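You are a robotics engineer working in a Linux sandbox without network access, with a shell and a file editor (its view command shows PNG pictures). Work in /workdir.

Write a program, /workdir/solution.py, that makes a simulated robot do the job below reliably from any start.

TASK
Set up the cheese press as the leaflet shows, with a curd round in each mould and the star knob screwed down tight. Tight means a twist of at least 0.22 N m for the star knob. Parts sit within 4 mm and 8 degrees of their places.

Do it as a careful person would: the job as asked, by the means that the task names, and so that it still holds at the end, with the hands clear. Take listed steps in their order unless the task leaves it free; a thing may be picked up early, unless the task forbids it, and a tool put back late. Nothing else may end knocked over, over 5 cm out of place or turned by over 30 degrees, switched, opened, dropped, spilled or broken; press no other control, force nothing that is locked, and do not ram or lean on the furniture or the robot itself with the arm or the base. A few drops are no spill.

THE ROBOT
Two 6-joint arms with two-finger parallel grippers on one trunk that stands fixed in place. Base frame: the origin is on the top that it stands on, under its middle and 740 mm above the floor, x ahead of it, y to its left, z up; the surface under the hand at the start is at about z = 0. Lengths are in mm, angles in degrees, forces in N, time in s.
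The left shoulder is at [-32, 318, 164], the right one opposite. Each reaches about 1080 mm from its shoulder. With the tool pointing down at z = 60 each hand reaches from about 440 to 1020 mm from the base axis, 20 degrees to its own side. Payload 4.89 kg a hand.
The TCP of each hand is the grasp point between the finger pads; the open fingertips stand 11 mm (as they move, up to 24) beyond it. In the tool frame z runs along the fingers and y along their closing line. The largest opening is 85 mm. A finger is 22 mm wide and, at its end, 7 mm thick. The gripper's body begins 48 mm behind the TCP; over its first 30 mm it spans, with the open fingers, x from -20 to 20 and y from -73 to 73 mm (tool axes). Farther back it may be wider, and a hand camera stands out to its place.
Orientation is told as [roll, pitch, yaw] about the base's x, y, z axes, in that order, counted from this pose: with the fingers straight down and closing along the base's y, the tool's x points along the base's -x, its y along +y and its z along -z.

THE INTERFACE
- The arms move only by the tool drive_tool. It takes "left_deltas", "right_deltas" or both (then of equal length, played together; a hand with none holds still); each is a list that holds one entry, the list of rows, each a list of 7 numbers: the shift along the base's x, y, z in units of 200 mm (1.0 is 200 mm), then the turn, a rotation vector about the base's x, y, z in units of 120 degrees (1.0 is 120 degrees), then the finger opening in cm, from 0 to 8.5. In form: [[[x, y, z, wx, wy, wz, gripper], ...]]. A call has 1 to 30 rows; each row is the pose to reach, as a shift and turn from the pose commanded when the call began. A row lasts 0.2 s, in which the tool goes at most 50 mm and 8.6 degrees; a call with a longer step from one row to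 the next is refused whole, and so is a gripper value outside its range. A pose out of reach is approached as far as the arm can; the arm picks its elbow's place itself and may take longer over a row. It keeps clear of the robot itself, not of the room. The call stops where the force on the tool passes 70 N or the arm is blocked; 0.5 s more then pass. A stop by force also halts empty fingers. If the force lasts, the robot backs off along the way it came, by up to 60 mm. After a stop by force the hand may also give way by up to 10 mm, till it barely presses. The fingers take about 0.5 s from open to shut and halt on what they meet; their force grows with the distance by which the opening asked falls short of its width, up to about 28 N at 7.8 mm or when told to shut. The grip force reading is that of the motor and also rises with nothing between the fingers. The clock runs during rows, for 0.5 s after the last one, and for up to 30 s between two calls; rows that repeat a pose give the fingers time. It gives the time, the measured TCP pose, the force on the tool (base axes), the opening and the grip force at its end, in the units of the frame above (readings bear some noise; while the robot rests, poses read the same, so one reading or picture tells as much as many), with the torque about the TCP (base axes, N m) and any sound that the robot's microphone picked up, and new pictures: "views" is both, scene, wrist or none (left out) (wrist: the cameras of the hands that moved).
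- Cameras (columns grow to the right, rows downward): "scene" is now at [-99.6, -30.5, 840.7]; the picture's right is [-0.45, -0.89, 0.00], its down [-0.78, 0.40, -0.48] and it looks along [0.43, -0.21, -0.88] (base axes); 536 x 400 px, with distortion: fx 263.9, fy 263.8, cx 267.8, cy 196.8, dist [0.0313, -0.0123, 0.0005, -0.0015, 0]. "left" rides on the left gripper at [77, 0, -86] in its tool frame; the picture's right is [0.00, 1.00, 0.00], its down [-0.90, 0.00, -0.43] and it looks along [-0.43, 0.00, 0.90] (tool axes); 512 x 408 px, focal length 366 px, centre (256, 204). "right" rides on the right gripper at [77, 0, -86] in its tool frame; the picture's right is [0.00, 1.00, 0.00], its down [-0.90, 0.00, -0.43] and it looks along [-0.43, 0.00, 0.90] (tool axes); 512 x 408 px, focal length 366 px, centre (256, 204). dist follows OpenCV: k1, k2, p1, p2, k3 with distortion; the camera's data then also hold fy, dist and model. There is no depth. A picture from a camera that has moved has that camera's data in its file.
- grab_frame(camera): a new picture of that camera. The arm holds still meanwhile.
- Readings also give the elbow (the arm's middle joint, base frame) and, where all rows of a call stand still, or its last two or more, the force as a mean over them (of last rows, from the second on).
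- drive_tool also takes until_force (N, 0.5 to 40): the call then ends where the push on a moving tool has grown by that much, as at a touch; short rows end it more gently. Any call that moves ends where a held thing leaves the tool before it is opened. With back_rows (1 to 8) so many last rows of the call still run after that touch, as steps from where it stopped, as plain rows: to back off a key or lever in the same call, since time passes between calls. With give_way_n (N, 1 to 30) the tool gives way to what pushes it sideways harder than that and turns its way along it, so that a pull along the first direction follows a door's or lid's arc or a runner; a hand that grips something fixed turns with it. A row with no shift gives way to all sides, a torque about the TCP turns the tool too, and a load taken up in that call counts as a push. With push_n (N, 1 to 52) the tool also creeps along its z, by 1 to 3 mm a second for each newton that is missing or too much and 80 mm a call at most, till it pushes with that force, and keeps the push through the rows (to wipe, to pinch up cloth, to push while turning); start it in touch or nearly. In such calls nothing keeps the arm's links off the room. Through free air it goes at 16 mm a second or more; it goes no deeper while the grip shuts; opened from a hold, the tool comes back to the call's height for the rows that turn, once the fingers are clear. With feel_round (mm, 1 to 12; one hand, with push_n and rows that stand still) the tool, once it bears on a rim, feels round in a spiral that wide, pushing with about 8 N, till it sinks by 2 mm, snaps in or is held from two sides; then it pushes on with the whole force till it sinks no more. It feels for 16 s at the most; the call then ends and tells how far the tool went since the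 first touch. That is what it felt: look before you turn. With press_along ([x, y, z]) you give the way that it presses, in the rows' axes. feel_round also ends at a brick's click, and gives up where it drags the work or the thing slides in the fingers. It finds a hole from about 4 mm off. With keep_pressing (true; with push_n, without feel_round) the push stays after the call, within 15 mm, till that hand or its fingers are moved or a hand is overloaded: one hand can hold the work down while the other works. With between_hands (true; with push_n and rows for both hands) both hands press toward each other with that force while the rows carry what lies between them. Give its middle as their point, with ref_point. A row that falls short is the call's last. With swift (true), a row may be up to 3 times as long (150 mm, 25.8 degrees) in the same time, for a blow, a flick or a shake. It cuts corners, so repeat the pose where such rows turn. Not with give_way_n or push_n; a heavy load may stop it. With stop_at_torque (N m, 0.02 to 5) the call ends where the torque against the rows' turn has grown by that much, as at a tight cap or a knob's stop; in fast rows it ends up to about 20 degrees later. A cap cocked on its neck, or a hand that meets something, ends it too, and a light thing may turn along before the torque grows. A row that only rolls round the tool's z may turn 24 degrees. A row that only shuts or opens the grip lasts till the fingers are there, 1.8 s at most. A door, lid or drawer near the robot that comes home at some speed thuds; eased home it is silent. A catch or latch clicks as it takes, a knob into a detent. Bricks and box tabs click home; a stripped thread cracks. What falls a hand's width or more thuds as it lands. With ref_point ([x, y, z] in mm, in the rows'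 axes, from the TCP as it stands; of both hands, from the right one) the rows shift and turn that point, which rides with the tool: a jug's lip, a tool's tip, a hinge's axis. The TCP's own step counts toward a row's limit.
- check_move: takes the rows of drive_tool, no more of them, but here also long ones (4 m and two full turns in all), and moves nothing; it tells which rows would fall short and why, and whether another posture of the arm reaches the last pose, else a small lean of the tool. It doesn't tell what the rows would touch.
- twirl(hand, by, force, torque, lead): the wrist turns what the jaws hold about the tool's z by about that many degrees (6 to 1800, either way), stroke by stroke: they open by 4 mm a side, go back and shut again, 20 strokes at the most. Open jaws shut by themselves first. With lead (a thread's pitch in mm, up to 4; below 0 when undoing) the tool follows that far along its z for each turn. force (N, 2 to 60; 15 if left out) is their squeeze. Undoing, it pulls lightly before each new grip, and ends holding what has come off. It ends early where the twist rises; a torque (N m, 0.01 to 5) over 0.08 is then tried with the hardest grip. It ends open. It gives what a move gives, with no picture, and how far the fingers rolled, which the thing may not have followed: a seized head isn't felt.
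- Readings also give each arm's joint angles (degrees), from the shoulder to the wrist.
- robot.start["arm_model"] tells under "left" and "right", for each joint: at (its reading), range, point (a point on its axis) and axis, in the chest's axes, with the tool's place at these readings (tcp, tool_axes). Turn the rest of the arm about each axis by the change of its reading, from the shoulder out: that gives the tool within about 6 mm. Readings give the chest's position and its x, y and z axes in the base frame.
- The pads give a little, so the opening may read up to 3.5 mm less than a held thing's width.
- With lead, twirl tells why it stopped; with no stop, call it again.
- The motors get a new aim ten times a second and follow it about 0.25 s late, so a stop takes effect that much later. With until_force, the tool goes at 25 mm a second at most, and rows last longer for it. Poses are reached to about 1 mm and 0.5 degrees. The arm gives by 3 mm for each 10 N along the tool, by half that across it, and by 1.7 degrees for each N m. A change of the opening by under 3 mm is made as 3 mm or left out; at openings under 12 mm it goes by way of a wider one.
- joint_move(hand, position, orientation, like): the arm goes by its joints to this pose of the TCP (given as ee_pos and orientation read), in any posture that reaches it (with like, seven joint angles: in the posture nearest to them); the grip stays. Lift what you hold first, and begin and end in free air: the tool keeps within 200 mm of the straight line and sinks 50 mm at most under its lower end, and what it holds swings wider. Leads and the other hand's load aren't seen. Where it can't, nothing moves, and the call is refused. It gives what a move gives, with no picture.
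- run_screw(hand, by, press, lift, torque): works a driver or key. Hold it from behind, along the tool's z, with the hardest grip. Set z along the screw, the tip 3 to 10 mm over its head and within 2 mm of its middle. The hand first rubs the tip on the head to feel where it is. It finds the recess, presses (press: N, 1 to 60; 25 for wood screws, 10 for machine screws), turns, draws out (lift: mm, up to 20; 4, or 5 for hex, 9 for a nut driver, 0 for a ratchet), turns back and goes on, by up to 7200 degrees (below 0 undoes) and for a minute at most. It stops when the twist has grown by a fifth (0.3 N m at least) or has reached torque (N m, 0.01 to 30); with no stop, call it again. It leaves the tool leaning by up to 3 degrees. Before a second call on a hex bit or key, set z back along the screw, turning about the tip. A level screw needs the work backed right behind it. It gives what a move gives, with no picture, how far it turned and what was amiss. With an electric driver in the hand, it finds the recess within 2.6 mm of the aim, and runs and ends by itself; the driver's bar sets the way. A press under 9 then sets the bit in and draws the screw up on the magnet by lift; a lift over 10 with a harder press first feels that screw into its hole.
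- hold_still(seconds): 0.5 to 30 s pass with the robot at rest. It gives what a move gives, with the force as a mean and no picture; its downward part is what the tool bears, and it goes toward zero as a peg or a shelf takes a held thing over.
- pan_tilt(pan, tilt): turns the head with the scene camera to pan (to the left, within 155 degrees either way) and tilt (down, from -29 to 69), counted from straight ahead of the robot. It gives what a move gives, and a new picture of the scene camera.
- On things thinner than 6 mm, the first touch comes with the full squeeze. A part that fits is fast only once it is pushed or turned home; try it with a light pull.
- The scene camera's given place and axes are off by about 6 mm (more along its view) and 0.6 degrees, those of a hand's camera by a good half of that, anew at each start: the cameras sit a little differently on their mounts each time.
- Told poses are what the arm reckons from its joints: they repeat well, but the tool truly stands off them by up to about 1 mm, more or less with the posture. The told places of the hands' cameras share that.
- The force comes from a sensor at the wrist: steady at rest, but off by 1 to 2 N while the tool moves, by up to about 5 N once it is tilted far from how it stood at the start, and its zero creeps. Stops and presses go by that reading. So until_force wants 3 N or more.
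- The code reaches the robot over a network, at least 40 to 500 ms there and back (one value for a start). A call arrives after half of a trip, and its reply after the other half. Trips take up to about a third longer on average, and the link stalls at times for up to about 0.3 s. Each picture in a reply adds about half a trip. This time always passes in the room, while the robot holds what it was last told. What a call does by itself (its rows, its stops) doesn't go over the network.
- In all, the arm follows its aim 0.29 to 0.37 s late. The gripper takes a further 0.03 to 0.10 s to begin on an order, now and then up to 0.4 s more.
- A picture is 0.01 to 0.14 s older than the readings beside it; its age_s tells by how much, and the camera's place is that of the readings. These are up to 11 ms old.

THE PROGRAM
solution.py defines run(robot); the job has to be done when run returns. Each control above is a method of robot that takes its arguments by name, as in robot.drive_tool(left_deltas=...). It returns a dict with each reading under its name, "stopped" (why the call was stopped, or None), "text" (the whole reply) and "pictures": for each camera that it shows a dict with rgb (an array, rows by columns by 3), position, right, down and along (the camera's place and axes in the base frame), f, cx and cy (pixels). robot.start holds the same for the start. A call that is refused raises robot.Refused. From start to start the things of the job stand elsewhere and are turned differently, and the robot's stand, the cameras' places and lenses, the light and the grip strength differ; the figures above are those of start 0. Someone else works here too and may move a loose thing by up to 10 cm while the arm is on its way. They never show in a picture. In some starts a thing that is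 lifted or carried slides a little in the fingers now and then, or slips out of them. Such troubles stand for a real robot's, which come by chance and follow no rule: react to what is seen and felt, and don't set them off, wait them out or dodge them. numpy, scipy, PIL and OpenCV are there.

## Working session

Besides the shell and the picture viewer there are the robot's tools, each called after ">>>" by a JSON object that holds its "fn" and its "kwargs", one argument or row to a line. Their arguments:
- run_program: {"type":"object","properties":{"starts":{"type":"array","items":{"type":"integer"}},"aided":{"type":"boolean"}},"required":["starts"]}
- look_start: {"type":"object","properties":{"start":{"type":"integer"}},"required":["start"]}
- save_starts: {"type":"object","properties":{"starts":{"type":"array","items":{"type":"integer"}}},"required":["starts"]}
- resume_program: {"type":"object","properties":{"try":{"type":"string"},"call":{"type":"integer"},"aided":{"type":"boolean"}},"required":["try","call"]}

Start 0 reads:
time_s: 0.0
left_ee_pos: [383.8, -54.0, 325.8]
left_orientation: [0.1, 0.0, -0.1]
left_wrist_force: [0.0, 0.0, 0.0]
left_wrist_torque: [0.0, 0.0, 0.0]
left_grip_width: 85.1
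left_grasp_force: 0.0
left_joint angles: [42.2, 9.0, 0.0, 83.3, 92.2, 90.0, 42.0]
left_elbow: [105.1, 370.0, 583.8]
right_ee_pos: [403.8, -591.7, 307.9]
right_orientation: [-0.1, 0.1, 0.0]
right_wrist_force: [0.0, 0.0, 0.0]
right_wrist_torque: [0.0, 0.0, 0.0]
right_grip_width: 85.1
right_grasp_force: 0.0
right_joint angles: [-46.9, -18.0, 0.0, 110.6, 92.7, 90.1, -46.9]
right_elbow: [-25.0, -320.1, 568.1]
chest position: [0.1, 0.1, 164.1]
chest axes: [[1.0, -0.0002, 0.0], [0.0002, 1.0, 0.0], [0.0, 0.0, 1.0]]
head pan, tilt: [-26.8, 61.5]
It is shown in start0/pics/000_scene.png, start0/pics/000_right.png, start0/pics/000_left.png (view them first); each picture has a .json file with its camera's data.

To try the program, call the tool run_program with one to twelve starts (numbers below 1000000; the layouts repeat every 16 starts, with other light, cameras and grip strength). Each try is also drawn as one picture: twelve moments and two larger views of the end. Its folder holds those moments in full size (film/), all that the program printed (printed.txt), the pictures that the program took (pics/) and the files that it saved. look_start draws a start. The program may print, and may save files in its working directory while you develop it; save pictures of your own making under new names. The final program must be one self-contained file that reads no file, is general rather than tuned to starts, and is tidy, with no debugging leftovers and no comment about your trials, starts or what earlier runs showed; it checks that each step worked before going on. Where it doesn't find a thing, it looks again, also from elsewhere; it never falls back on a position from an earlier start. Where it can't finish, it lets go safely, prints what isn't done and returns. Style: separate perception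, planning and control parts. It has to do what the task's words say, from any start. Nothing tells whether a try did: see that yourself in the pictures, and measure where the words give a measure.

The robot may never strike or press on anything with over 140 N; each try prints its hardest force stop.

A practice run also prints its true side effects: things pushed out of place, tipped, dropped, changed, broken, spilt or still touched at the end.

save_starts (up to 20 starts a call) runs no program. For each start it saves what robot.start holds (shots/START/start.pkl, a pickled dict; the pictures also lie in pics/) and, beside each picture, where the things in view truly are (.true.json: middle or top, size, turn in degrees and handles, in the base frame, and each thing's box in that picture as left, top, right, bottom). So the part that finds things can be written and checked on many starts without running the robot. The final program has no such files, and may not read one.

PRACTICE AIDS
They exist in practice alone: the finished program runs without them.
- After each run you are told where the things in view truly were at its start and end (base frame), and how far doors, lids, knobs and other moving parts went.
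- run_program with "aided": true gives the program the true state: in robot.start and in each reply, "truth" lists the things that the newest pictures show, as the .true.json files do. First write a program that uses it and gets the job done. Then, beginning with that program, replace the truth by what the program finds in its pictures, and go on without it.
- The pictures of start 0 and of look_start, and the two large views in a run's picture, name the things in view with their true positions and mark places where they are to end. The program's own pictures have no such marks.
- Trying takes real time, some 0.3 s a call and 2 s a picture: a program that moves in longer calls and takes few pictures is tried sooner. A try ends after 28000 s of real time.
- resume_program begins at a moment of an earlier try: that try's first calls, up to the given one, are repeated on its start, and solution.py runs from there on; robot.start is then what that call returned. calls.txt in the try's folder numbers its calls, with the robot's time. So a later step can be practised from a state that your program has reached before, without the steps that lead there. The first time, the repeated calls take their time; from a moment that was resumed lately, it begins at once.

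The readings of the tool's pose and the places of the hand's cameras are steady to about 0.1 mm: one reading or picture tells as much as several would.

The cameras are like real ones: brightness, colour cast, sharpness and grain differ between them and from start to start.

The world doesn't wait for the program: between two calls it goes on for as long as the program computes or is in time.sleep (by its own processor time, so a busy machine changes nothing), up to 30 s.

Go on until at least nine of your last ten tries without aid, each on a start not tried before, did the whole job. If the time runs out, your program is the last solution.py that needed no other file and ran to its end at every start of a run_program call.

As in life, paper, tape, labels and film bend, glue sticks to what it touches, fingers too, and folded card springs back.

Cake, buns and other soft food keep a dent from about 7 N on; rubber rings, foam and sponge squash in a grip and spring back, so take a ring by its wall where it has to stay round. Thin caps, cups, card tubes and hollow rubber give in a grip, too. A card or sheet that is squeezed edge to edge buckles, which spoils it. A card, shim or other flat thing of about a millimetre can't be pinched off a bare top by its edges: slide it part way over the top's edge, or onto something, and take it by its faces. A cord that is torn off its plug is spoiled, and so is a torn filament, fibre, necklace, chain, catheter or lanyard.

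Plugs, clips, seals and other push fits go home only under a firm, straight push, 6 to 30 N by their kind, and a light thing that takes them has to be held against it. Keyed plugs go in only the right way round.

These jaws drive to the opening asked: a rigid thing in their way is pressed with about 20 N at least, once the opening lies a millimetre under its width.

```bash
cd /workdir; ls -laR . | head -50; cat start0/pics/*.json
```

```text
.:
total 16
drwxr-xr-x  4 agent agent 4096 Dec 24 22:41 .
drwxr-xr-x 22 root  root  4096 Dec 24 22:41 ..
drwxr-xr-x  2 agent agent 4096 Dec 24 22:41 pics
drwxr-xr-x  3 agent agent 4096 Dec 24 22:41 start0

./pics:
total 8
drwxr-xr-x 2 agent agent 4096 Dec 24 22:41 .
drwxr-xr-x 4 agent agent 4096 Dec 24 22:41 ..

./start0:
total 12
drwxr-xr-x 3 agent agent 4096 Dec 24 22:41 .
drwxr-xr-x 4 agent agent 4096 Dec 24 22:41 ..
drwxr-xr-x 2 agent agent 4096 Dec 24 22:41 pics

./start0/pics:
total 896
drwxr-xr-x 2 agent agent   4096 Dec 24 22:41 .
drwxr-xr-x 3 agent agent   4096 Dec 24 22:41 ..
-rw-r--r-- 1 agent agent    192 Jan  1  1970 000_left.json
-rw-r--r-- 1 agent agent 305316 Jan  1  1970 000_left.png
-rw-r--r-- 1 agent agent    194 Jan  1  1970 000_right.json
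-rw-r--r-- 1 agent agent 279272 Jan  1  1970 000_right.png
-rw-r--r-- 1 agent agent    274 Jan  1  1970 000_scene.json
-rw-r--r-- 1 agent agent 306551 Jan  1  1970 000_scene.png
{"position": [305.8, -53.6, 412.7], "right": [0.0015, 1.0, 0.0015], "down": [0.9025, -0.0021, 0.4306], "along": [0.4306, 0.0008, -0.9025], "f": 366.4, "cx": 256.0, "cy": 204.0, "age_s": 0.023}{"position": [327.5, -591.0, 393.6], "right": [-0.0007, 1.0, -0.0008], "down": [0.9027, 0.001, 0.4302], "along": [0.4302, -0.0004, -0.9027], "f": 366.4, "cx": 256.0, "cy": 204.0, "age_s": 0.052}{"position": [-99.6, -30.5, 840.7], "right": [-0.451, -0.8925, 0.0], "down": [-0.7846, 0.3965, -0.4766], "along": [0.4253, -0.2149, -0.8791], "f": 263.9, "cx": 267.8, "cy": 196.8, "fy": 263.8, "dist": [0.0313, -0.0123, 0.0005, -0.0015, 0], "model": "radial", "age_s": 0.027}
```

View /workdir/start0/pics/000_scene.png

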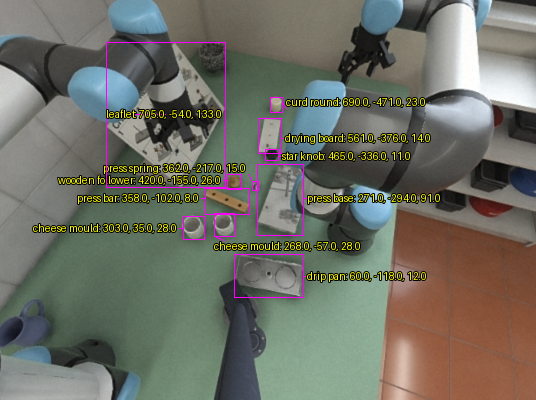

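View /workdir/start0/pics/000_right.png

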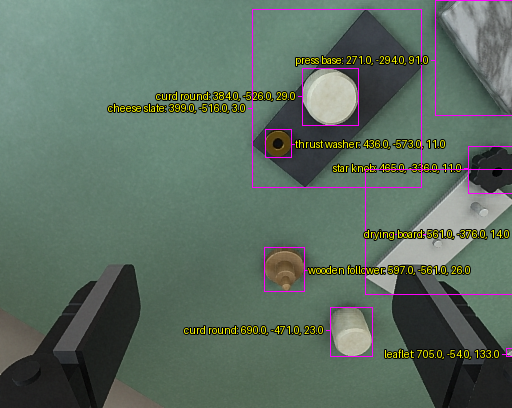

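View /workdir/start0/pics/000_left.png

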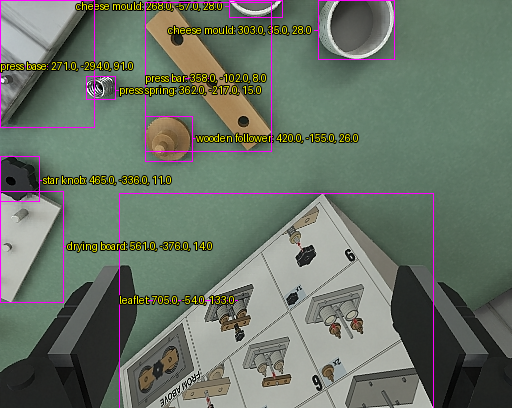

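>>> {"fn": "save_starts", "kwargs": {
  "starts": [0,1,2,3,4,5,6,7,8,9,10,11,12,13,14,15]
}}

```text
shots/0: start.pkl, pics/000_scene.true.json, pics/000_right.true.json, pics/000_left.true.json
shots/1: start.pkl, pics/000_scene.true.json, pics/000_right.true.json, pics/000_left.true.json
shots/2: start.pkl, pics/000_scene.true.json, pics/000_right.true.json, pics/000_left.true.json
shots/3: start.pkl, pics/000_scene.true.json, pics/000_right.true.json, pics/000_left.true.json
shots/4: start.pkl, pics/000_scene.true.json, pics/000_right.true.json, pics/000_left.true.json
shots/5: start.pkl, pics/000_scene.true.json, pics/000_right.true.json, pics/000_left.true.json
shots/6: start.pkl, pics/000_scene.true.json, pics/000_right.true.json, pics/000_left.true.json
shots/7: start.pkl, pics/000_scene.true.json, pics/000_right.true.json, pics/000_left.true.json
shots/8: start.pkl, pics/000_scene.true.json, pics/000_right.true.json, pics/000_left.true.json
shots/9: start.pkl, pics/000_scene.true.json, pics/000_right.true.json, pics/000_left.true.json
shots/10: start.pkl, pics/000_scene.true.json, pics/000_right.true.json, pics/000_left.true.json
shots/11: start.pkl, pics/000_scene.true.json, pics/000_right.true.json, pics/000_left.true.json
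shots/12: start.pkl, pics/000_scene.true.json, pics/000_right.true.json, pics/000_left.true.json
shots/13: start.pkl, pics/000_scene.true.json, pics/000_right.true.json, pics/000_left.true.json
shots/14: start.pkl, pics/000_scene.true.json, pics/000_right.true.json, pics/000_left.true.json
shots/15: start.pkl, pics/000_scene.true.json, pics/000_right.true.json, pics/000_left.true.json
```

```bash
cd /workdir; nproc; free -g; python3 -c "
import sys,numpy,scipy,cv2,PIL;print(sys.version,numpy.__version__,scipy.__version__,cv2.__version__,PIL.__version__)"; pip list 2>/dev/null; which gcc g++ cc
```

```text
2
               total        used        free      shared  buff/cache   available
Mem:               3           0           3           0           0           3
Swap:              0           0           0
3.13.15 (main, Aug  5 2026, 12:25:43) [GCC 15.3.0] 2.3.5 1.16.1 4.12.0 12.3.0which: no gcc in (/usr/local/sbin:/usr/local/bin:/usr/sbin:/usr/bin:/sbin:/bin)
which: no g++ in (/usr/local/sbin:/usr/local/bin:/usr/sbin:/usr/bin:/sbin:/bin)
which: no cc in (/usr/local/sbin:/usr/local/bin:/usr/sbin:/usr/bin:/sbin:/bin)
```

```bash
cd /workdir; ls shots/0 shots/0/pics; cat shots/0/pics/000_scene.true.json; echo; cat shots/0/pics/000_right.true.json; python3 -c "
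import pickle
d=pickle.load(open('shots/0/start.pkl','rb'))
for k,v in d.items():
    if k!='pictures': print(k,':',v)
for k,v in d['pictures'].items(): print(k,{a:b for a,b in v.items() if a!='rgb'})
"
```

```text
shots/0:
pics
start.pkl

shots/0/pics:
000_left.json
000_left.png
000_left.true.json
000_right.json
000_right.png
000_right.true.json
000_scene.json
000_scene.png
000_scene.true.json
{"time_s": 0.0, "things": [{"name": "drip pan", "centre": [60.0, -118.0, 12.0], "size": [200.0, 92.0, 24.0], "yaw": 53.0, "tilt": 0, "foot_top_z": [0.0, 24.0], "box": [234, 254, 303, 297]}, {"name": "cheese mould", "centre": [268.0, -57.0, 28.0], "size": [58.0, 58.0, 56.0], "yaw": -157.0, "tilt": 0, "foot_top_z": [0.0, 56.0], "box": [214, 213, 234, 236]}, {"name": "curd round", "centre": [384.0, -526.0, 29.0], "size": [48.0, 48.0, 46.0], "yaw": -169.0, "tilt": 0, "foot_top_z": [6.0, 52.0]}, {"name": "wooden follower", "centre": [420.0, -155.0, 26.0], "size": [50.0, 50.0, 52.0], "yaw": 22.0, "tilt": 0, "foot_top_z": [0.0, 52.0], "box": [227, 174, 241, 189]}, {"name": "cheese mould", "centre": [303.0, 35.0, 28.0], "size": [58.0, 58.0, 56.0], "yaw": 138.0, "tilt": 0, "foot_top_z": [0.0, 56.0], "box": [183, 216, 204, 239]}, {"name": "curd round", "centre": [690.0, -471.0, 23.0], "size": [48.0, 48.0, 46.0], "yaw": 179.0, "tilt": 0, "foot_top_z": [0.0, 46.0], "box": [270, 97, 282, 112]}, {"name": "wooden follower", "centre": [597.0, -561.0, 26.0], "size": [50.0, 50.0, 52.0], "yaw": 71.0, "tilt": 0, "foot_top_z": [0.0, 52.0]}, {"name": "press bar", "centre": [358.0, -102.0, 8.0], "size": [160.0, 34.0, 16.0], "yaw": 38.0, "tilt": 0, "foot_top_z": [0.0, 16.0], "box": [205, 188, 249, 214]}, {"name": "press spring", "centre": [362.0, -217.0, 15.0], "size": [20.0, 19.0, 30.0], "yaw": -99.0,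 "tilt": 0, "foot_top_z": [0.0, 30.0], "box": [252, 181, 258, 190]}, {"name": "thrust washer", "centre": [436.0, -573.0, 11.0], "size": [28.0, 28.0, 9.0], "yaw": -108.0, "tilt": 0, "foot_top_z": [6.0, 15.0]}, {"name": "star knob", "centre": [465.0, -336.0, 11.0], "size": [51.0, 45.0, 22.0], "yaw": -60.0, "tilt": 0, "foot_top_z": [0.0, 22.0], "box": [265, 149, 278, 160]}, {"name": "cheese slate", "centre": [399.0, -516.0, 3.0], "size": [170.0, 80.0, 6.0], "yaw": -40.0, "tilt": 0, "foot_top_z": [0.0, 6.0]}, {"name": "leaflet", "centre": [705.0, -54.0, 133.0], "size": [420.0, 193.0, 265.0], "yaw": -45.0, "tilt": 0, "foot_top_z": [0.0, 265.0], "box": [106, 42, 225, 187]}, {"name": "drying board", "centre": [561.0, -376.0, 14.0], "size": [180.0, 70.0, 28.0], "yaw": -35.0, "tilt": 0, "foot_top_z": [0.0, 28.0], "box": [258, 118, 281, 153]}, {"name": "press base", "centre": [271.0, -294.0, 91.0], "size": [250.0, 130.0, 181.0], "yaw": -45.0, "tilt": 0, "foot_top_z": [0.0, 181.0], "box": [257, 164, 303, 235]}]}
{"time_s": 0.0, "things": [{"name": "drip pan", "centre": [60.0, -118.0, 12.0], "size": [200.0, 92.0, 24.0], "yaw": 53.0, "tilt": 0, "foot_top_z": [0.0, 24.0]}, {"name": "cheese mould", "centre": [268.0, -57.0, 28.0], "size": [58.0, 58.0, 56.0], "yaw": -157.0, "tilt": 0, "foot_top_z": [0.0, 56.0]}, {"name": "curd round", "centre": [384.0, -526.0, 29.0], "size": [48.0, 48.0, 46.0], "yaw": -169.0, "tilt": 0, "foot_top_z": [6.0, 52.0], "box": [302, 68, 358, 125]}, {"name": "wooden follower", "centre": [420.0, -155.0, 26.0], "size": [50.0, 50.0, 52.0], "yaw": 22.0, "tilt": 0, "foot_top_z": [0.0, 52.0]}, {"name": "cheese mould", "centre": [303.0, 35.0, 28.0], "size": [58.0, 58.0, 56.0], "yaw": 138.0, "tilt": 0, "foot_top_z": [0.0, 56.0]}, {"name": "curd round", "centre": [690.0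, -471.0, 23.0], "size": [48.0, 48.0, 46.0], "yaw": 179.0, "tilt": 0, "foot_top_z": [0.0, 46.0], "box": [330, 307, 372, 356]}, {"name": "wooden follower", "centre": [597.0, -561.0, 26.0], "size": [50.0, 50.0, 52.0], "yaw": 71.0, "tilt": 0, "foot_top_z": [0.0, 52.0], "box": [264, 247, 304, 291]}, {"name": "press bar", "centre": [358.0, -102.0, 8.0], "size": [160.0, 34.0, 16.0], "yaw": 38.0, "tilt": 0, "foot_top_z": [0.0, 16.0]}, {"name": "press spring", "centre": [362.0, -217.0, 15.0], "size": [20.0, 19.0, 30.0], "yaw": -99.0, "tilt": 0, "foot_top_z": [0.0, 30.0]}, {"name": "thrust washer", "centre": [436.0, -573.0, 11.0], "size": [28.0, 28.0, 9.0], "yaw": -108.0, "tilt": 0, "foot_top_z": [6.0, 15.0], "box": [265, 129, 291, 157]}, {"name": "star knob", "centre": [465.0, -336.0, 11.0], "size": [51.0, 45.0, 22.0], "yaw": -60.0, "tilt": 0, "foot_top_z": [0.0, 22.0], "box": [468, 146, 512, 193]}, {"name": "cheese slate", "centre": [399.0, -516.0, 3.0], "size": [170.0, 80.0, 6.0], "yaw": -40.0, "tilt": 0, "foot_top_z": [0.0, 6.0], "box": [252, 9, 421, 187]}, {"name": "leaflet", "centre": [705.0, -54.0, 133.0], "size": [420.0, 193.0, 265.0], "yaw": -45.0, "tilt": 0, "foot_top_z": [0.0, 265.0], "box": [506, 348, 512, 356]}, {"name": "drying board", "centre": [561.0, -376.0, 14.0], "size": [180.0, 70.0, 28.0], "yaw": -35.0, "tilt": 0, "foot_top_z": [0.0, 28.0], "box": [365, 169, 512, 294]}, {"name": "press base", "centre": [271.0, -294.0, 91.0], "size": [250.0, 130.0, 181.0], "yaw": -45.0, "tilt": 0, "foot_top_z": [0.0, 181.0], "box": [435, 0, 512, 115]}]}stopped : None
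text : time_s: 0.0
left_ee_pos: [383.8, -54.0, 325.8]
left_orientation: [0.1, 0.0, -0.1]
left_wrist_force: [0.0, 0.0, 0.0]
left_wrist_torque: [0.0, 0.0, 0.0]
left_grip_width: 85.1
left_grasp_force: 0.0
left_joint angles: [42.2, 9.0, 0.0, 83.3, 92.2, 90.0, 42.0]
left_elbow: [105.1, 370.0, 583.8]
right_ee_pos: [403.8, -591.7, 307.9]
right_orientation: [-0.1, 0.1, 0.0]
right_wrist_force: [0.0, 0.0, 0.0]
right_wrist_torque: [0.0, 0.0, 0.0]
right_grip_width: 85.1
right_grasp_force: 0.0
right_joint angles: [-46.9, -18.0, 0.0, 110.6, 92.7, 90.1, -46.9]
right_elbow: [-25.0, -320.1, 568.1]
chest position: [0.1, 0.1, 164.1]
chest axes: [[1.0, -0.0002, 0.0], [0.0002, 1.0, 0.0], [0.0, 0.0, 1.0]]
head pan, tilt: [-26.8, 61.5]
time_s : 0.0
left_ee_pos : [383.8, -54.0, 325.8]
left_orientation : [0.1, 0.0, -0.1]
left_wrist_force : [0.0, 0.0, 0.0]
left_wrist_torque : [0.0, 0.0, 0.0]
left_grip_width : 85.1
left_grasp_force : 0.0
left_joint angles : [42.2, 9.0, 0.0, 83.3, 92.2, 90.0, 42.0]
left_elbow : [105.1, 370.0, 583.8]
right_ee_pos : [403.8, -591.7, 307.9]
right_orientation : [-0.1, 0.1, 0.0]
right_wrist_force : [0.0, 0.0, 0.0]
right_wrist_torque : [0.0, 0.0, 0.0]
right_grip_width : 85.1
right_grasp_force : 0.0
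right_joint angles : [-46.9, -18.0, 0.0, 110.6, 92.7, 90.1, -46.9]
right_elbow : [-25.0, -320.1, 568.1]
chest position : [0.1, 0.1, 164.1]
chest axes : [[1.0, -0.0002, 0.0], [0.0002, 1.0, 0.0], [0.0, 0.0, 1.0]]
head pan, tilt : [-26.8, 61.5]
arm_model : {'left': {'at': [42.16, 9.03, 0.0, 83.28, 92.25, 90.02, 42.05], 'range': [[-170.0, 170.0], [-95.0, 112.0], [0.0, 0.0], [2.0, 164.0], [-66.0, 273.0], [-170.0, 170.0], [-175.0, 175.0]], 'point': [[60.0, 420.0, 0.0], [-32.6, 317.7, 0.0], [-32.6, 317.7, 0.0], [104.7, 370.1, 419.8], [395.1, 107.2, 404.0], [309.8, 13.0, 404.0], [383.9, -54.0, 303.9]], 'axis': [[0.0, 0.0, -1.0], [0.6712, 0.7413, 0.0], [0.0, 0.0, 0.0], [0.6712, 0.7413, 0.0], [-0.6712, -0.7413, 0.0], [0.7413, -0.6712, -0.0011], [0.0005, -0.001, 1.0]], 'slides': [False, False, False, False, False, False, False], 'tcp': [383.8, -53.9, 161.8], 'tool_axes': [[-1.0, 0.002, 0.0005], [0.002, 1.0, 0.001], [-0.0005, 0.001, -1.0]]}, 'right': {'at': [-46.85, -17.97, 0.0, 110.64, 92.67, 90.08, -46.86], 'range': [[-170.0, 170.0], [-95.0, 112.0], [0.0, 0.0], [2.0, 164.0], [-66.0, 273.0], [-170.0, 170.0], [-175.0, 175.0]], 'point': [[60.0, -420.0, 0.0], [160.7, -325.6, 0.0], [160.7, -325.6, 0.0], [-24.6, -319.5, 404.3], [243.2, -605.2, 386.1], [335.9, -518.4, 386.1], [404.2, -591.4, 286.1]], 'axis': [[0.0, 0.0, 1.0], [0.7296, 0.6839, 0.0], [0.0, 0.0, 0.0], [0.7296, 0.6839, 0.0], [-0.7296, -0.6839, 0.0], [-0.6839, 0.7296, 0.0], [-0.001, -0.001, -1.0]], 'slides': [False, False, False, False, False, False, False], 'tcp': [404.0, -591.6, 144.0], 'tool_axes': [[-1.0, -0.0001, 0.001], [-0.0001, 1.0, -0.001], [-0.001, -0.001, -1.0]]}}
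scene {'position': array([-99.6, -30.5, 840.7]), 'right': array([-0.451 , -0.8925,  0.    ]), 'down': array([-0.7846,  0.3965, -0.4766]), 'along': array([ 0.4253, -0.2149, -0.8791]), 'f': 263.9, 'cx': 267.8, 'cy': 196.8, 'fy': 263.8, 'dist': array([ 0.0313, -0.0123,  0.0005, -0.0015,  0.    ]), 'model': 'radial', 'age_s': 0.027}
right {'position': array([ 327.5, -591. ,  393.6]), 'right': array([-7.e-04,  1.e+00, -8.e-04]), 'down': array([0.9027, 0.001 , 0.4302]), 'along': array([ 4.302e-01, -4.000e-04, -9.027e-01]), 'f': 366.4, 'cx': 256.0, 'cy': 204.0, 'age_s': 0.052}
left {'position': array([305.8, -53.6, 412.7]), 'right': array([0.0015, 1.    , 0.0015]), 'down': array([ 0.9025, -0.0021,  0.4306]), 'along': array([ 4.306e-01,  8.000e-04, -9.025e-01]), 'f': 366.4, 'cx': 256.0, 'cy': 204.0, 'age_s': 0.023}
```

```bash
cd /workdir; mkdir -p dev view; cat > dev/mont.py <<'E'
import sys,cv2,numpy as np
def mont(ims,cols,path,scale=1,labels=None):
    h=max(i.shape[0] for i in ims);w=max(i.shape[1] for i in ims)
    rows=(len(ims)+cols-1)//cols
    M=np.zeros((rows*h,cols*w,3),np.uint8)
    for k,i in enumerate(ims):
        if i.ndim==2: i=np.dstack([i]*3)
        r,c=divmod(k,cols); M[r*h:r*h+i.shape[0],c*w:c*w+i.shape[1]]=i
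        if labels: cv2.putText(M,str(labels[k]),(c*w+4,r*h+16),0,0.55,(0,255,255),2)
    if scale!=1: M=cv2.resize(M,None,fx=scale,fy=scale,interpolation=cv2.INTER_CUBIC if scale>1 else cv2.INTER_AREA)
    cv2.imwrite(path,M)
if __name__=='__main__':
    out=sys.argv[1];cols=int(sys.argv[2]);sc=float(sys.argv[3])
    mont([cv2.imread(p) for p in sys.argv[4:]],cols,out,sc,['/'.join(p.split('/')[-3:]).replace('/pics','').replace('.png','') for p in sys.argv[4:]])
E
python3 dev/mont.py view/a.png 3 1 shots/{0,1,2,3}/pics/000_{scene,left,right}.png
python3 - <<'E'
import json,pickle
for s in range(16):
    t=json.load(open(f'/workdir/shots/{s}/pics/000_scene.true.json'))['things']
    d=pickle.load(open(f'/workdir/shots/{s}/start.pkl','rb'))
    print('==',s,d['left_ee_pos'],d['left_orientation'],d['right_ee_pos'],d['right_orientation'],d['head pan, tilt'],d['chest position'])
    for x in t: print('   ',x['name'],x['centre'],x['size'],x['yaw'],x['tilt'],x['foot_top_z'])
E
```

```text
== 0 [383.8, -54.0, 325.8] [0.1, 0.0, -0.1] [403.8, -591.7, 307.9] [-0.1, 0.1, 0.0] [-26.8, 61.5] [0.1, 0.1, 164.1]
    drip pan [60.0, -118.0, 12.0] [200.0, 92.0, 24.0] 53.0 0 [0.0, 24.0]
    cheese mould [268.0, -57.0, 28.0] [58.0, 58.0, 56.0] -157.0 0 [0.0, 56.0]
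    curd round [384.0, -526.0, 29.0] [48.0, 48.0, 46.0] -169.0 0 [6.0, 52.0]
    wooden follower [420.0, -155.0, 26.0] [50.0, 50.0, 52.0] 22.0 0 [0.0, 52.0]
    cheese mould [303.0, 35.0, 28.0] [58.0, 58.0, 56.0] 138.0 0 [0.0, 56.0]
    curd round [690.0, -471.0, 23.0] [48.0, 48.0, 46.0] 179.0 0 [0.0, 46.0]
    wooden follower [597.0, -561.0, 26.0] [50.0, 50.0, 52.0] 71.0 0 [0.0, 52.0]
    press bar [358.0, -102.0, 8.0] [160.0, 34.0, 16.0] 38.0 0 [0.0, 16.0]
    press spring [362.0, -217.0, 15.0] [20.0, 19.0, 30.0] -99.0 0 [0.0, 30.0]
    thrust washer [436.0, -573.0, 11.0] [28.0, 28.0, 9.0] -108.0 0 [6.0, 15.0]
    star knob [465.0, -336.0, 11.0] [51.0, 45.0, 22.0] -60.0 0 [0.0, 22.0]
    cheese slate [399.0, -516.0, 3.0] [170.0, 80.0, 6.0] -40.0 0 [0.0, 6.0]
    leaflet [705.0, -54.0, 133.0] [420.0, 193.0, 265.0] -45.0 0 [0.0, 265.0]
    drying board [561.0, -376.0, 14.0] [180.0, 70.0, 28.0] -35.0 0 [0.0, 28.0]
    press base [271.0, -294.0, 91.0] [250.0, 130.0, 181.0] -45.0 0 [0.0, 181.0]
== 1 [557.9, -57.1, 310.2] [0.0, 0.0, 0.0] [170.2, -810.1, 309.5] [0.0, -0.1, 0.0] [-29.1, 62.8] [-0.0, 0.0, 164.0]
    drip pan [32.0, -204.0, 12.0] [200.0, 92.0, 24.0] -123.0 0 [0.0, 24.0]
    cheese mould [386.0, -204.0, 28.0] [58.0, 58.0, 56.0] 121.0 0 [0.0, 56.0]
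    wooden follower [357.0, -455.0, 26.0] [50.0, 50.0, 52.0] -46.0 0 [0.0, 52.0]
    cheese mould [230.0, -20.0, 28.0] [58.0, 58.0, 56.0] 175.0 0 [0.0, 56.0]
    curd round [296.0, -609.0, 26.0] [48.0, 48.0, 46.0] -36.0 10 [-1.0, 53.0]
    wooden follower [695.0, -275.0, 26.0] [50.0, 50.0, 52.0] 32.0 0 [0.0, 52.0]
    press bar [358.0, -68.0, 8.0] [160.0, 34.0, 16.0] -142.0 0 [0.0, 16.0]
    press spring [429.0, -102.0, 15.0] [20.0, 19.0, 30.0] -50.0 0 [0.0, 30.0]
    thrust washer [522.0, -216.0, 5.0] [28.0, 28.0, 9.0] 44.0 0 [0.0, 9.0]
    star knob [541.0, -562.0, 11.0] [51.0, 45.0, 22.0] -142.0 0 [0.0, 22.0]
    leaflet [558.0, 143.0, 133.0] [420.0, 193.0, 265.0] -33.0 0 [0.0, 265.0]
    cheese slate [313.0, -550.0, 3.0] [170.0, 80.0, 6.0] -39.0 0 [0.0, 6.0]
== 2 [385.0, -50.4, 348.9] [-0.1, 0.0, -0.2] [314.1, -787.2, 274.9] [-0.1, 0.0, 0.0] [-29.8, 63.7] [-0.0, -0.1, 164.1]
    drip pan [-3.0, -179.0, 12.0] [200.0, 92.0, 24.0] 52.0 0 [0.0, 24.0]
    cheese mould [348.0, -186.0, 28.0] [58.0, 58.0, 56.0] 25.0 0 [0.0, 56.0]
    curd round [558.0, -535.0, 23.0] [48.0, 48.0, 46.0] 84.0 0 [0.0, 46.0]
    wooden follower [478.0, -243.0, 26.0] [50.0, 50.0, 52.0] -68.0 0 [0.0, 52.0]
    cheese mould [384.0, -47.0, 28.0] [58.0, 58.0, 56.0] 151.0 0 [0.0, 56.0]
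    curd round [222.0, -542.0, 23.0] [48.0, 48.0, 46.0] 122.0 0 [0.0, 46.0]
    wooden follower [658.0, -325.0, 26.0] [50.0, 50.0, 52.0] -148.0 0 [0.0, 52.0]
    press bar [178.0, -69.0, 8.0] [160.0, 34.0, 16.0] -167.0 0 [0.0, 16.0]
    press spring [432.0, -396.0, 15.0] [20.0, 19.0, 30.0] -169.0 0 [0.0, 30.0]
    thrust washer [440.0, -540.0, 11.0] [28.0, 28.0, 9.0] -142.0 0 [6.0, 15.0]
    star knob [381.0, -449.0, 17.0] [51.0, 45.0, 22.0] 2.0 0 [6.0, 28.0]
    leaflet [592.0, 103.0, 133.0] [420.0, 193.0, 265.0] -32.0 0 [0.0, 265.0]
    cheese slate [411.0, -490.0, 3.0] [170.0, 80.0, 6.0] -45.0 0 [0.0, 6.0]
    press base [271.0, -294.0, 91.0] [250.0, 130.0, 181.0] -45.0 0 [0.0, 181.0]
== 3 [552.5, -94.1, 252.2] [0.0, 0.0, 0.0] [384.5, -474.3, 289.4] [0.0, 0.0, 0.0] [-39.0, 62.5] [0.1, 0.1, 164.1]
    drip pan [71.0, -96.0, 12.0] [200.0, 92.0, 24.0] 53.0 0 [0.0, 24.0]
    cheese mould [347.0, -108.0, 28.0] [58.0, 58.0, 56.0] -162.0 0 [0.0, 56.0]
    curd round [316.0, -572.0, 23.0] [48.0, 48.0, 46.0] -156.0 0 [0.0, 46.0]
    wooden follower [534.0, -185.0, 26.0] [50.0, 50.0, 52.0] -33.0 0 [0.0, 52.0]
    cheese mould [251.0, -17.0, 28.0] [58.0, 58.0, 56.0] 33.0 0 [0.0, 56.0]
    curd round [604.0, -240.0, 23.0] [48.0, 48.0, 46.0] 176.0 0 [0.0, 46.0]
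    wooden follower [392.0, -523.0, 26.0] [50.0, 50.0, 52.0] 79.0 0 [0.0, 52.0]
    press spring [400.0, -428.0, 9.0] [20.0, 19.0, 30.0] 137.0 90 [-4.0, 23.0]
    thrust washer [518.0, -328.0, 13.0] [28.0, 28.0, 9.0] -144.0 0 [8.0, 17.0]
    star knob [644.0, -449.0, 11.0] [51.0, 45.0, 22.0] 92.0 0 [0.0, 22.0]
    leaflet [567.0, 105.0, 133.0] [420.0, 193.0, 265.0] -27.0 0 [0.0, 265.0]
    cheese slate [444.0, -392.0, 3.0] [170.0, 80.0, 6.0] -42.0 0 [0.0, 6.0]
    drying board [510.0, -289.0, 14.0] [180.0, 70.0, 28.0] -48.0 0 [0.0, 28.0]
    press base [272.0, -223.0, 91.0] [250.0, 130.0, 181.0] -45.0 0 [0.0, 181.0]
== 4 [465.7, -93.0, 262.4] [-0.1, 0.0, 0.1] [294.5, -769.5, 246.8] [0.1, 0.1, -0.1] [-33.0, 63.2] [-0.1, -0.0, 163.9]
    drip pan [2.0, -222.0, 12.0] [200.0, 92.0, 24.0] -95.0 0 [0.0, 24.0]
    cheese mould [197.0, -98.0, 28.0] [58.0, 58.0, 56.0] -13.0 0 [0.0, 56.0]
    curd round [415.0, -482.0, 23.0] [48.0, 48.0, 46.0] 100.0 0 [0.0, 46.0]
    cheese mould [225.0, 15.0, 28.0] [58.0, 58.0, 56.0] 166.0 0 [0.0, 56.0]
    curd round [273.0, -589.0, 29.0] [48.0, 48.0, 46.0] 14.0 0 [6.0, 52.0]
    wooden follower [606.0, -307.0, 26.0] [50.0, 50.0, 52.0] 175.0 0 [0.0, 52.0]
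    press bar [378.0, -244.0, 8.0] [160.0, 34.0, 16.0] -39.0 0 [0.0, 16.0]
    press spring [424.0, -160.0, 15.0] [20.0, 19.0, 30.0] -94.0 0 [0.0, 30.0]
    thrust washer [458.0, -399.0, 5.0] [28.0, 28.0, 9.0] 71.0 0 [0.0, 9.0]
    star knob [513.0, -333.0, 19.0] [51.0, 45.0, 22.0] 140.0 0 [8.0, 30.0]
    leaflet [609.0, 33.0, 133.0] [420.0, 193.0, 265.0] -60.0 0 [0.0, 265.0]
    cheese slate [277.0, -535.0, 3.0] [170.0, 80.0, 6.0] -54.0 0 [0.0, 6.0]
    press base [272.0, -294.0, 91.0] [250.0, 130.0, 181.0] -45.0 0 [0.0, 181.0]
    drying board [568.0, -399.0, 14.0] [180.0, 70.0, 28.0] -45.0 0 [0.0, 28.0]
== 5 [471.9, -49.9, 245.4] [0.1, 0.0, 0.0] [534.7, -479.5, 263.8] [0.0, 0.0, 0.0] [-8.7, 68.4] [-0.1, 0.0, 164.1]
    drip pan [115.0, 160.0, 12.0] [200.0, 92.0, 24.0] -124.0 0 [0.0, 24.0]
    cheese mould [-94.0, -59.0, 28.0] [58.0, 58.0, 56.0] 120.0 0 [0.0, 56.0]
    curd round [441.0, -474.0, 23.0] [48.0, 48.0, 46.0] 105.0 0 [0.0, 46.0]
    wooden follower [610.0, -339.0, 26.0] [50.0, 50.0, 52.0] -63.0 0 [0.0, 52.0]
    cheese mould [286.0, 9.0, 28.0] [58.0, 58.0, 56.0] 53.0 0 [0.0, 56.0]
    wooden follower [594.0, -190.0, 26.0] [50.0, 50.0, 52.0] 176.0 0 [0.0, 52.0]
    press bar [38.0, -184.0, 8.0] [160.0, 34.0, 16.0] -47.0 0 [0.0, 16.0]
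    press spring [316.0, -94.0, 15.0] [20.0, 19.0, 30.0] 80.0 0 [0.0, 30.0]
    thrust washer [407.0, -132.0, 13.0] [28.0, 28.0, 9.0] 156.0 0 [8.0, 17.0]
    star knob [383.0, -284.0, 11.0] [51.0, 45.0, 22.0] -162.0 0 [0.0, 22.0]
    drying board [449.0, -207.0, 14.0] [180.0, 70.0, 28.0] -42.0 0 [0.0, 28.0]
    leaflet [567.0, 206.0, 133.0] [420.0, 193.0, 265.0] -56.0 0 [0.0, 265.0]
    cheese slate [340.0, -349.0, 3.0] [170.0, 80.0, 6.0] -45.0 0 [0.0, 6.0]
    press base [201.0, -153.0, 91.0] [250.0, 130.0, 181.0] -45.0 0 [0.0, 181.0]
== 6 [386.3, -40.2, 302.5] [0.0, 0.0, 0.0] [349.8, -894.7, 247.4] [0.1, 0.1, 0.0] [-57.8, 62.9] [-0.0, -0.0, 164.0]
    drip pan [13.0, -299.0, 12.0] [200.0, 92.0, 24.0] 38.0 0 [0.0, 24.0]
    cheese mould [322.0, -46.0, 28.0] [58.0, 58.0, 56.0] -60.0 0 [0.0, 56.0]
    curd round [440.0, -448.0, 26.0] [48.0, 48.0, 46.0] 11.0 10 [-2.0, 54.0]
    cheese mould [85.0, -79.0, 28.0] [58.0, 58.0, 56.0] 178.0 0 [0.0, 56.0]
    curd round [451.0, -642.0, 23.0] [48.0, 48.0, 46.0] 105.0 0 [0.0, 46.0]
    wooden follower [603.0, -582.0, 26.0] [50.0, 50.0, 52.0] -12.0 0 [0.0, 52.0]
    press bar [378.0, -166.0, 8.0] [160.0, 34.0, 16.0] -179.0 0 [0.0, 16.0]
    press spring [682.0, -437.0, 15.0] [20.0, 19.0, 30.0] 81.0 0 [0.0, 30.0]
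    thrust washer [576.0, -320.0, 5.0] [28.0, 28.0, 9.0] -162.0 0 [0.0, 9.0]
    star knob [436.0, -291.0, 11.0] [51.0, 45.0, 22.0] 27.0 0 [0.0, 22.0]
    leaflet [643.0, -59.0, 133.0] [420.0, 193.0, 265.0] -59.0 0 [0.0, 265.0]
    press base [272.0, -294.0, 91.0] [250.0, 130.0, 181.0] -45.0 0 [0.0, 181.0]
== 7 [473.4, -34.5, 297.3] [0.0, 0.0, 0.0] [333.0, -493.5, 345.1] [0.0, 0.0, 0.0] [-23.7, 64.6] [-0.1, 0.2, 164.2]
    drip pan [0.0, -229.0, 12.0] [200.0, 92.0, 24.0] -89.0 0 [0.0, 24.0]
    cheese mould [228.0, 116.0, 28.0] [58.0, 58.0, 56.0] -71.0 0 [0.0, 56.0]
    wooden follower [480.0, -168.0, 26.0] [50.0, 50.0, 52.0] 90.0 0 [0.0, 52.0]
    cheese mould [180.0, -7.0, 28.0] [58.0, 58.0, 56.0] -169.0 0 [0.0, 56.0]
    curd round [603.0, -480.0, 23.0] [48.0, 48.0, 46.0] 175.0 0 [0.0, 46.0]
    wooden follower [493.0, -384.0, 26.0] [50.0, 50.0, 52.0] -46.0 0 [0.0, 52.0]
    press bar [317.0, -124.0, 8.0] [160.0, 34.0, 16.0] -45.0 0 [0.0, 16.0]
    press spring [667.0, -261.0, 15.0] [20.0, 19.0, 30.0] -22.0 0 [0.0, 30.0]
    thrust washer [415.0, -94.0, 5.0] [28.0, 28.0, 9.0] -81.0 0 [0.0, 9.0]
    star knob [340.0, -594.0, 11.0] [51.0, 45.0, 22.0] 49.0 0 [0.0, 22.0]
    leaflet [614.0, 39.0, 133.0] [420.0, 193.0, 265.0] -47.0 0 [0.0, 265.0]
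    cheese slate [411.0, -420.0, 3.0] [170.0, 80.0, 6.0] -45.0 0 [0.0, 6.0]
    press base [271.0, -224.0, 91.0] [250.0, 130.0, 181.0] -45.0 0 [0.0, 181.0]
    drying board [547.0, -330.0, 14.0] [180.0, 70.0, 28.0] -45.0 0 [0.0, 28.0]
== 8 [594.1, 170.1, 290.0] [0.0, 0.0, 0.0] [642.4, -308.1, 294.3] [0.0, 0.0, 0.0] [0.1, 64.5] [0.1, 0.1, 164.0]
    drip pan [248.0, 253.0, 12.0] [200.0, 92.0, 24.0] 4.0 0 [0.0, 24.0]
    cheese mould [238.0, 366.0, 28.0] [58.0, 58.0, 56.0] 82.0 0 [0.0, 56.0]
    curd round [125.0, -177.0, 29.0] [48.0, 48.0, 46.0] -91.0 0 [6.0, 52.0]
    wooden follower [102.0, 14.0, 26.0] [50.0, 50.0, 52.0] -83.0 0 [0.0, 52.0]
    cheese mould [467.0, 245.0, 28.0] [58.0, 58.0, 56.0] -91.0 0 [0.0, 56.0]
    curd round [105.0, 95.0, 23.0] [48.0, 48.0, 46.0] 159.0 0 [0.0, 46.0]
    wooden follower [260.0, -179.0, 26.0] [50.0, 50.0, 52.0] -89.0 0 [0.0, 52.0]
    press bar [436.0, 36.0, 8.0] [160.0, 34.0, 16.0] -145.0 0 [0.0, 16.0]
    press spring [357.0, -85.0, 15.0] [20.0, 19.0, 30.0] 29.0 0 [0.0, 30.0]
    thrust washer [525.0, -255.0, 5.0] [28.0, 28.0, 9.0] 8.0 0 [0.0, 9.0]
    star knob [268.0, -306.0, 11.0] [51.0, 45.0, 22.0] -139.0 0 [0.0, 22.0]
    leaflet [672.0, 103.0, 133.0] [420.0, 193.0, 265.0] -78.0 0 [0.0, 265.0]
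    mortar [769.0, -545.0, 45.0] [130.0, 127.0, 90.0] -20.0 0 [0.0, 90.0]
    drying board [354.0, -220.0, 14.0] [180.0, 70.0, 28.0] -90.0 0 [0.0, 28.0]
== 9 [386.0, -44.4, 344.2] [0.0, 0.0, -0.1] [303.9, -777.3, 337.6] [0.0, 0.0, 0.0] [-11.4, 66.3] [0.1, 0.1, 163.9]
    drip pan [50.0, -157.0, 12.0] [200.0, 92.0, 24.0] 49.0 0 [0.0, 24.0]
    cheese mould [213.0, -22.0, 28.0] [58.0, 58.0, 56.0] 42.0 0 [0.0, 56.0]
    curd round [453.0, -460.0, 23.0] [48.0, 48.0, 46.0] -140.0 0 [0.0, 46.0]
    wooden follower [461.0, -217.0, 26.0] [50.0, 50.0, 52.0] -70.0 0 [0.0, 52.0]
    cheese mould [238.0, 131.0, 28.0] [58.0, 58.0, 56.0] -41.0 0 [0.0, 56.0]
    wooden follower [422.0, -111.0, 26.0] [50.0, 50.0, 52.0] 70.0 0 [0.0, 52.0]
    press bar [352.0, 54.0, 8.0] [160.0, 34.0, 16.0] 62.0 0 [0.0, 16.0]
    press spring [379.0, -550.0, 15.0] [20.0, 19.0, 30.0] -110.0 0 [0.0, 30.0]
    thrust washer [389.0, -53.0, 5.0] [28.0, 28.0, 9.0] 56.0 0 [0.0, 9.0]
    star knob [571.0, -326.0, 19.0] [51.0, 45.0, 22.0] 9.0 0 [8.0, 30.0]
    leaflet [637.0, 80.0, 133.0] [420.0, 193.0, 265.0] -45.0 0 [0.0, 265.0]
    press base [271.0, -224.0, 91.0] [250.0, 130.0, 181.0] -45.0 0 [0.0, 181.0]
== 10 [471.1, -60.0, 285.3] [0.0, 0.0, 0.0] [378.8, -533.0, 288.2] [0.0, 0.0, 0.0] [-4.0, 68.2] [-0.1, 0.2, 164.0]
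    drip pan [25.0, 169.0, 12.0] [200.0, 92.0, 24.0] -179.0 0 [0.0, 24.0]
    cheese mould [451.0, -135.0, 28.0] [58.0, 58.0, 56.0] -152.0 0 [0.0, 56.0]
    wooden follower [279.0, -220.0, 26.0] [50.0, 50.0, 52.0] -90.0 0 [0.0, 52.0]
    cheese mould [327.0, 200.0, 28.0] [58.0, 58.0, 56.0] -83.0 0 [0.0, 56.0]
    curd round [547.0, -311.0, 23.0] [48.0, 48.0, 46.0] -106.0 0 [0.0, 46.0]
    wooden follower [-4.0, -181.0, 26.0] [50.0, 50.0, 52.0] 55.0 0 [0.0, 52.0]
    press bar [355.0, -44.0, 8.0] [160.0, 34.0, 16.0] -91.0 0 [0.0, 16.0]
    thrust washer [426.0, -337.0, 5.0] [28.0, 28.0, 9.0] 5.0 0 [0.0, 9.0]
    leaflet [754.0, -12.0, 133.0] [420.0, 193.0, 265.0] -85.0 0 [0.0, 265.0]
    drying board [354.0, -320.0, 14.0] [180.0, 70.0, 28.0] -90.0 0 [0.0, 28.0]
    press base [234.0, -50.0, 91.0] [250.0, 130.0, 181.0] -90.0 0 [0.0, 181.0]
    cheese slate [194.0, -288.0, 3.0] [170.0, 80.0, 6.0] -90.0 0 [0.0, 6.0]
== 11 [549.3, 115.4, 264.9] [-0.1, -0.1, 0.0] [557.0, -372.6, 286.2] [-0.2, -0.1, 0.0] [-8.3, 67.6] [0.0, -0.1, 163.9]
    drip pan [60.0, 251.0, 12.0] [200.0, 92.0, 24.0] 169.0 0 [0.0, 24.0]
    cheese mould [276.0, 191.0, 28.0] [58.0, 58.0, 56.0] -52.0 0 [0.0, 56.0]
    wooden follower [292.0, -432.0, 26.0] [50.0, 50.0, 52.0] 59.0 0 [0.0, 52.0]
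    cheese mould [422.0, 233.0, 28.0] [58.0, 58.0, 56.0] 58.0 0 [0.0, 56.0]
    curd round [-31.0, -301.0, 23.0] [48.0, 48.0, 46.0] -179.0 0 [0.0, 46.0]
    wooden follower [229.0, -255.0, 26.0] [50.0, 50.0, 52.0] -90.0 0 [0.0, 52.0]
    press bar [372.0, -62.0, 8.0] [160.0, 34.0, 16.0] 68.0 0 [0.0, 16.0]
    press spring [284.0, -97.0, 15.0] [20.0, 19.0, 30.0] 84.0 0 [0.0, 30.0]
    thrust washer [221.0, -167.0, 5.0] [28.0, 28.0, 9.0] 95.0 0 [0.0, 9.0]
    star knob [7.0, -105.0, 11.0] [51.0, 45.0, 22.0] 59.0 0 [0.0, 22.0]
    leaflet [680.0, -50.0, 133.0] [420.0, 193.0, 265.0] -73.0 0 [0.0, 265.0]
    mortar [719.0, -595.0, 45.0] [130.0, 127.0, 90.0] -20.0 0 [0.0, 90.0]
    drying board [304.0, -270.0, 14.0] [180.0, 70.0, 28.0] -90.0 0 [0.0, 28.0]
== 12 [474.5, -9.7, 255.2] [0.0, 0.0, 0.0] [310.4, -783.0, 266.9] [0.0, 0.0, 0.0] [-11.0, 67.0] [0.1, -0.1, 163.8]
    drip pan [16.0, -240.0, 12.0] [200.0, 92.0, 24.0] 128.0 0 [0.0, 24.0]
    cheese mould [88.0, 149.0, 28.0] [58.0, 58.0, 56.0] -132.0 0 [0.0, 56.0]
    curd round [368.0, -372.0, 29.0] [48.0, 48.0, 46.0] -48.0 0 [6.0, 52.0]
    wooden follower [423.0, -312.0, 26.0] [50.0, 50.0, 52.0] -45.0 0 [0.0, 52.0]
    cheese mould [198.0, -9.0, 28.0] [58.0, 58.0, 56.0] -93.0 0 [0.0, 56.0]
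    curd round [481.0, -445.0, 29.0] [48.0, 48.0, 46.0] 91.0 0 [6.0, 52.0]
    wooden follower [573.0, -121.0, 26.0] [50.0, 50.0, 52.0] 172.0 0 [0.0, 52.0]
    press bar [438.0, -124.0, 8.0] [160.0, 34.0, 16.0] -67.0 0 [0.0, 16.0]
    press spring [372.0, -161.0, 15.0] [20.0, 19.0, 30.0] 59.0 0 [0.0, 30.0]
    star knob [538.0, -545.0, 11.0] [51.0, 45.0, 22.0] 74.0 0 [0.0, 22.0]
    leaflet [682.0, 102.0, 133.0] [420.0, 193.0, 265.0] -45.0 0 [0.0, 265.0]
    press base [271.0, -224.0, 91.0] [250.0, 130.0, 181.0] -45.0 0 [0.0, 181.0]
    drying board [547.0, -330.0, 14.0] [180.0, 70.0, 28.0] -45.0 0 [0.0, 28.0]
== 13 [475.1, -2.4, 246.7] [0.0, 0.0, 0.0] [414.9, -462.3, 351.7] [0.1, -0.1, -0.2] [-49.1, 64.4] [-0.1, -0.0, 163.7]
    drip pan [5.0, -223.0, 12.0] [200.0, 92.0, 24.0] 60.0 0 [0.0, 24.0]
    cheese mould [322.0, -92.0, 28.0] [58.0, 58.0, 56.0] 39.0 0 [0.0, 56.0]
    curd round [382.0, -501.0, 29.0] [48.0, 48.0, 46.0] -137.0 0 [6.0, 52.0]
    wooden follower [452.0, -227.0, 26.0] [50.0, 50.0, 52.0] -55.0 0 [0.0, 52.0]
    cheese mould [165.0, -21.0, 28.0] [58.0, 58.0, 56.0] -100.0 0 [0.0, 56.0]
    curd round [417.0, -565.0, 27.0] [48.0, 48.0, 46.0] -10.0 13 [-3.0, 57.0]
    wooden follower [597.0, -266.0, 26.0] [50.0, 50.0, 52.0] 31.0 0 [0.0, 52.0]
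    press bar [415.0, -133.0, 8.0] [160.0, 34.0, 16.0] -114.0 0 [0.0, 16.0]
    press spring [535.0, -548.0, 15.0] [20.0, 19.0, 30.0] -156.0 0 [0.0, 30.0]
    star knob [460.0, -346.0, 19.0] [51.0, 45.0, 22.0] 63.0 0 [8.0, 30.0]
    leaflet [666.0, -4.0, 133.0] [420.0, 193.0, 265.0] -58.0 0 [0.0, 265.0]
    cheese slate [413.0, -488.0, 3.0] [170.0, 80.0, 6.0] -46.0 0 [0.0, 6.0]
    drying board [540.0, -385.0, 14.0] [180.0, 70.0, 28.0] -38.0 0 [0.0, 28.0]
    press base [271.0, -294.0, 91.0] [250.0, 130.0, 181.0] -45.0 0 [0.0, 181.0]
== 14 [467.5, -87.2, 287.1] [-0.1, 0.1, 0.0] [295.3, -770.1, 252.0] [-0.1, -0.1, 0.0] [-8.6, 64.4] [-0.1, -0.0, 163.8]
    drip pan [206.0, 220.0, 12.0] [200.0, 92.0, 24.0] -88.0 0 [0.0, 24.0]
    cheese mould [437.0, 268.0, 28.0] [58.0, 58.0, 56.0] 53.0 0 [0.0, 56.0]
    wooden follower [449.0, -284.0, 26.0] [50.0, 50.0, 52.0] -44.0 0 [0.0, 52.0]
    cheese mould [49.0, 187.0, 28.0] [58.0, 58.0, 56.0] -79.0 0 [0.0, 56.0]
    wooden follower [422.0, -190.0, 26.0] [50.0, 50.0, 52.0] 86.0 0 [0.0, 52.0]
    press bar [417.0, 26.0, 8.0] [160.0, 34.0, 16.0] 34.0 0 [0.0, 16.0]
    press spring [276.0, -362.0, 9.0] [20.0, 19.0, 30.0] 91.0 90 [-4.0, 23.0]
    thrust washer [199.0, -315.0, 11.0] [28.0, 28.0, 9.0] 29.0 0 [6.0, 15.0]
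    star knob [28.0, -148.0, 11.0] [51.0, 45.0, 22.0] -158.0 0 [0.0, 22.0]
    leaflet [723.0, -71.0, 133.0] [420.0, 193.0, 265.0] -70.0 0 [0.0, 265.0]
    press base [234.0, -50.0, 91.0] [250.0, 130.0, 181.0] -90.0 0 [0.0, 181.0]
    drying board [333.0, -311.0, 14.0] [180.0, 70.0, 28.0] -90.0 0 [0.0, 28.0]
== 15 [475.0, 12.1, 281.9] [0.0, 0.0, 0.1] [472.5, -650.6, 348.3] [-0.1, 0.1, -0.1] [-17.5, 65.1] [0.1, -0.3, 163.8]
    drip pan [-4.0, -222.0, 12.0] [200.0, 92.0, 24.0] -119.0 0 [0.0, 24.0]
    cheese mould [329.0, 3.0, 28.0] [58.0, 58.0, 56.0] -68.0 0 [0.0, 56.0]
    curd round [517.0, -164.0, 23.0] [48.0, 48.0, 46.0] 54.0 0 [0.0, 46.0]
    wooden follower [458.0, -118.0, 26.0] [50.0, 50.0, 52.0] 44.0 0 [0.0, 52.0]
    cheese mould [223.0, 59.0, 28.0] [58.0, 58.0, 56.0] -157.0 0 [0.0, 56.0]
    curd round [553.0, -495.0, 23.0] [48.0, 48.0, 46.0] 119.0 0 [0.0, 46.0]
    wooden follower [665.0, -182.0, 26.0] [50.0, 50.0, 52.0] 145.0 0 [0.0, 52.0]
    press bar [333.0, -121.0, 8.0] [160.0, 34.0, 16.0] 128.0 0 [0.0, 16.0]
    press spring [436.0, -246.0, 15.0] [20.0, 19.0, 30.0] -178.0 0 [0.0, 30.0]
    star knob [662.0, -438.0, 11.0] [51.0, 45.0, 22.0] -176.0 0 [0.0, 22.0]
    leaflet [520.0, 146.0, 133.0] [420.0, 193.0, 265.0] -64.0 0 [0.0, 265.0]
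    press base [271.0, -224.0, 91.0] [250.0, 130.0, 181.0] -45.0 0 [0.0, 181.0]
    cheese slate [411.0, -420.0, 3.0] [170.0, 80.0, 6.0] -45.0 0 [0.0, 6.0]
    drying board [547.0, -330.0, 14.0] [180.0, 70.0, 28.0] -45.0 0 [0.0, 28.0]
```

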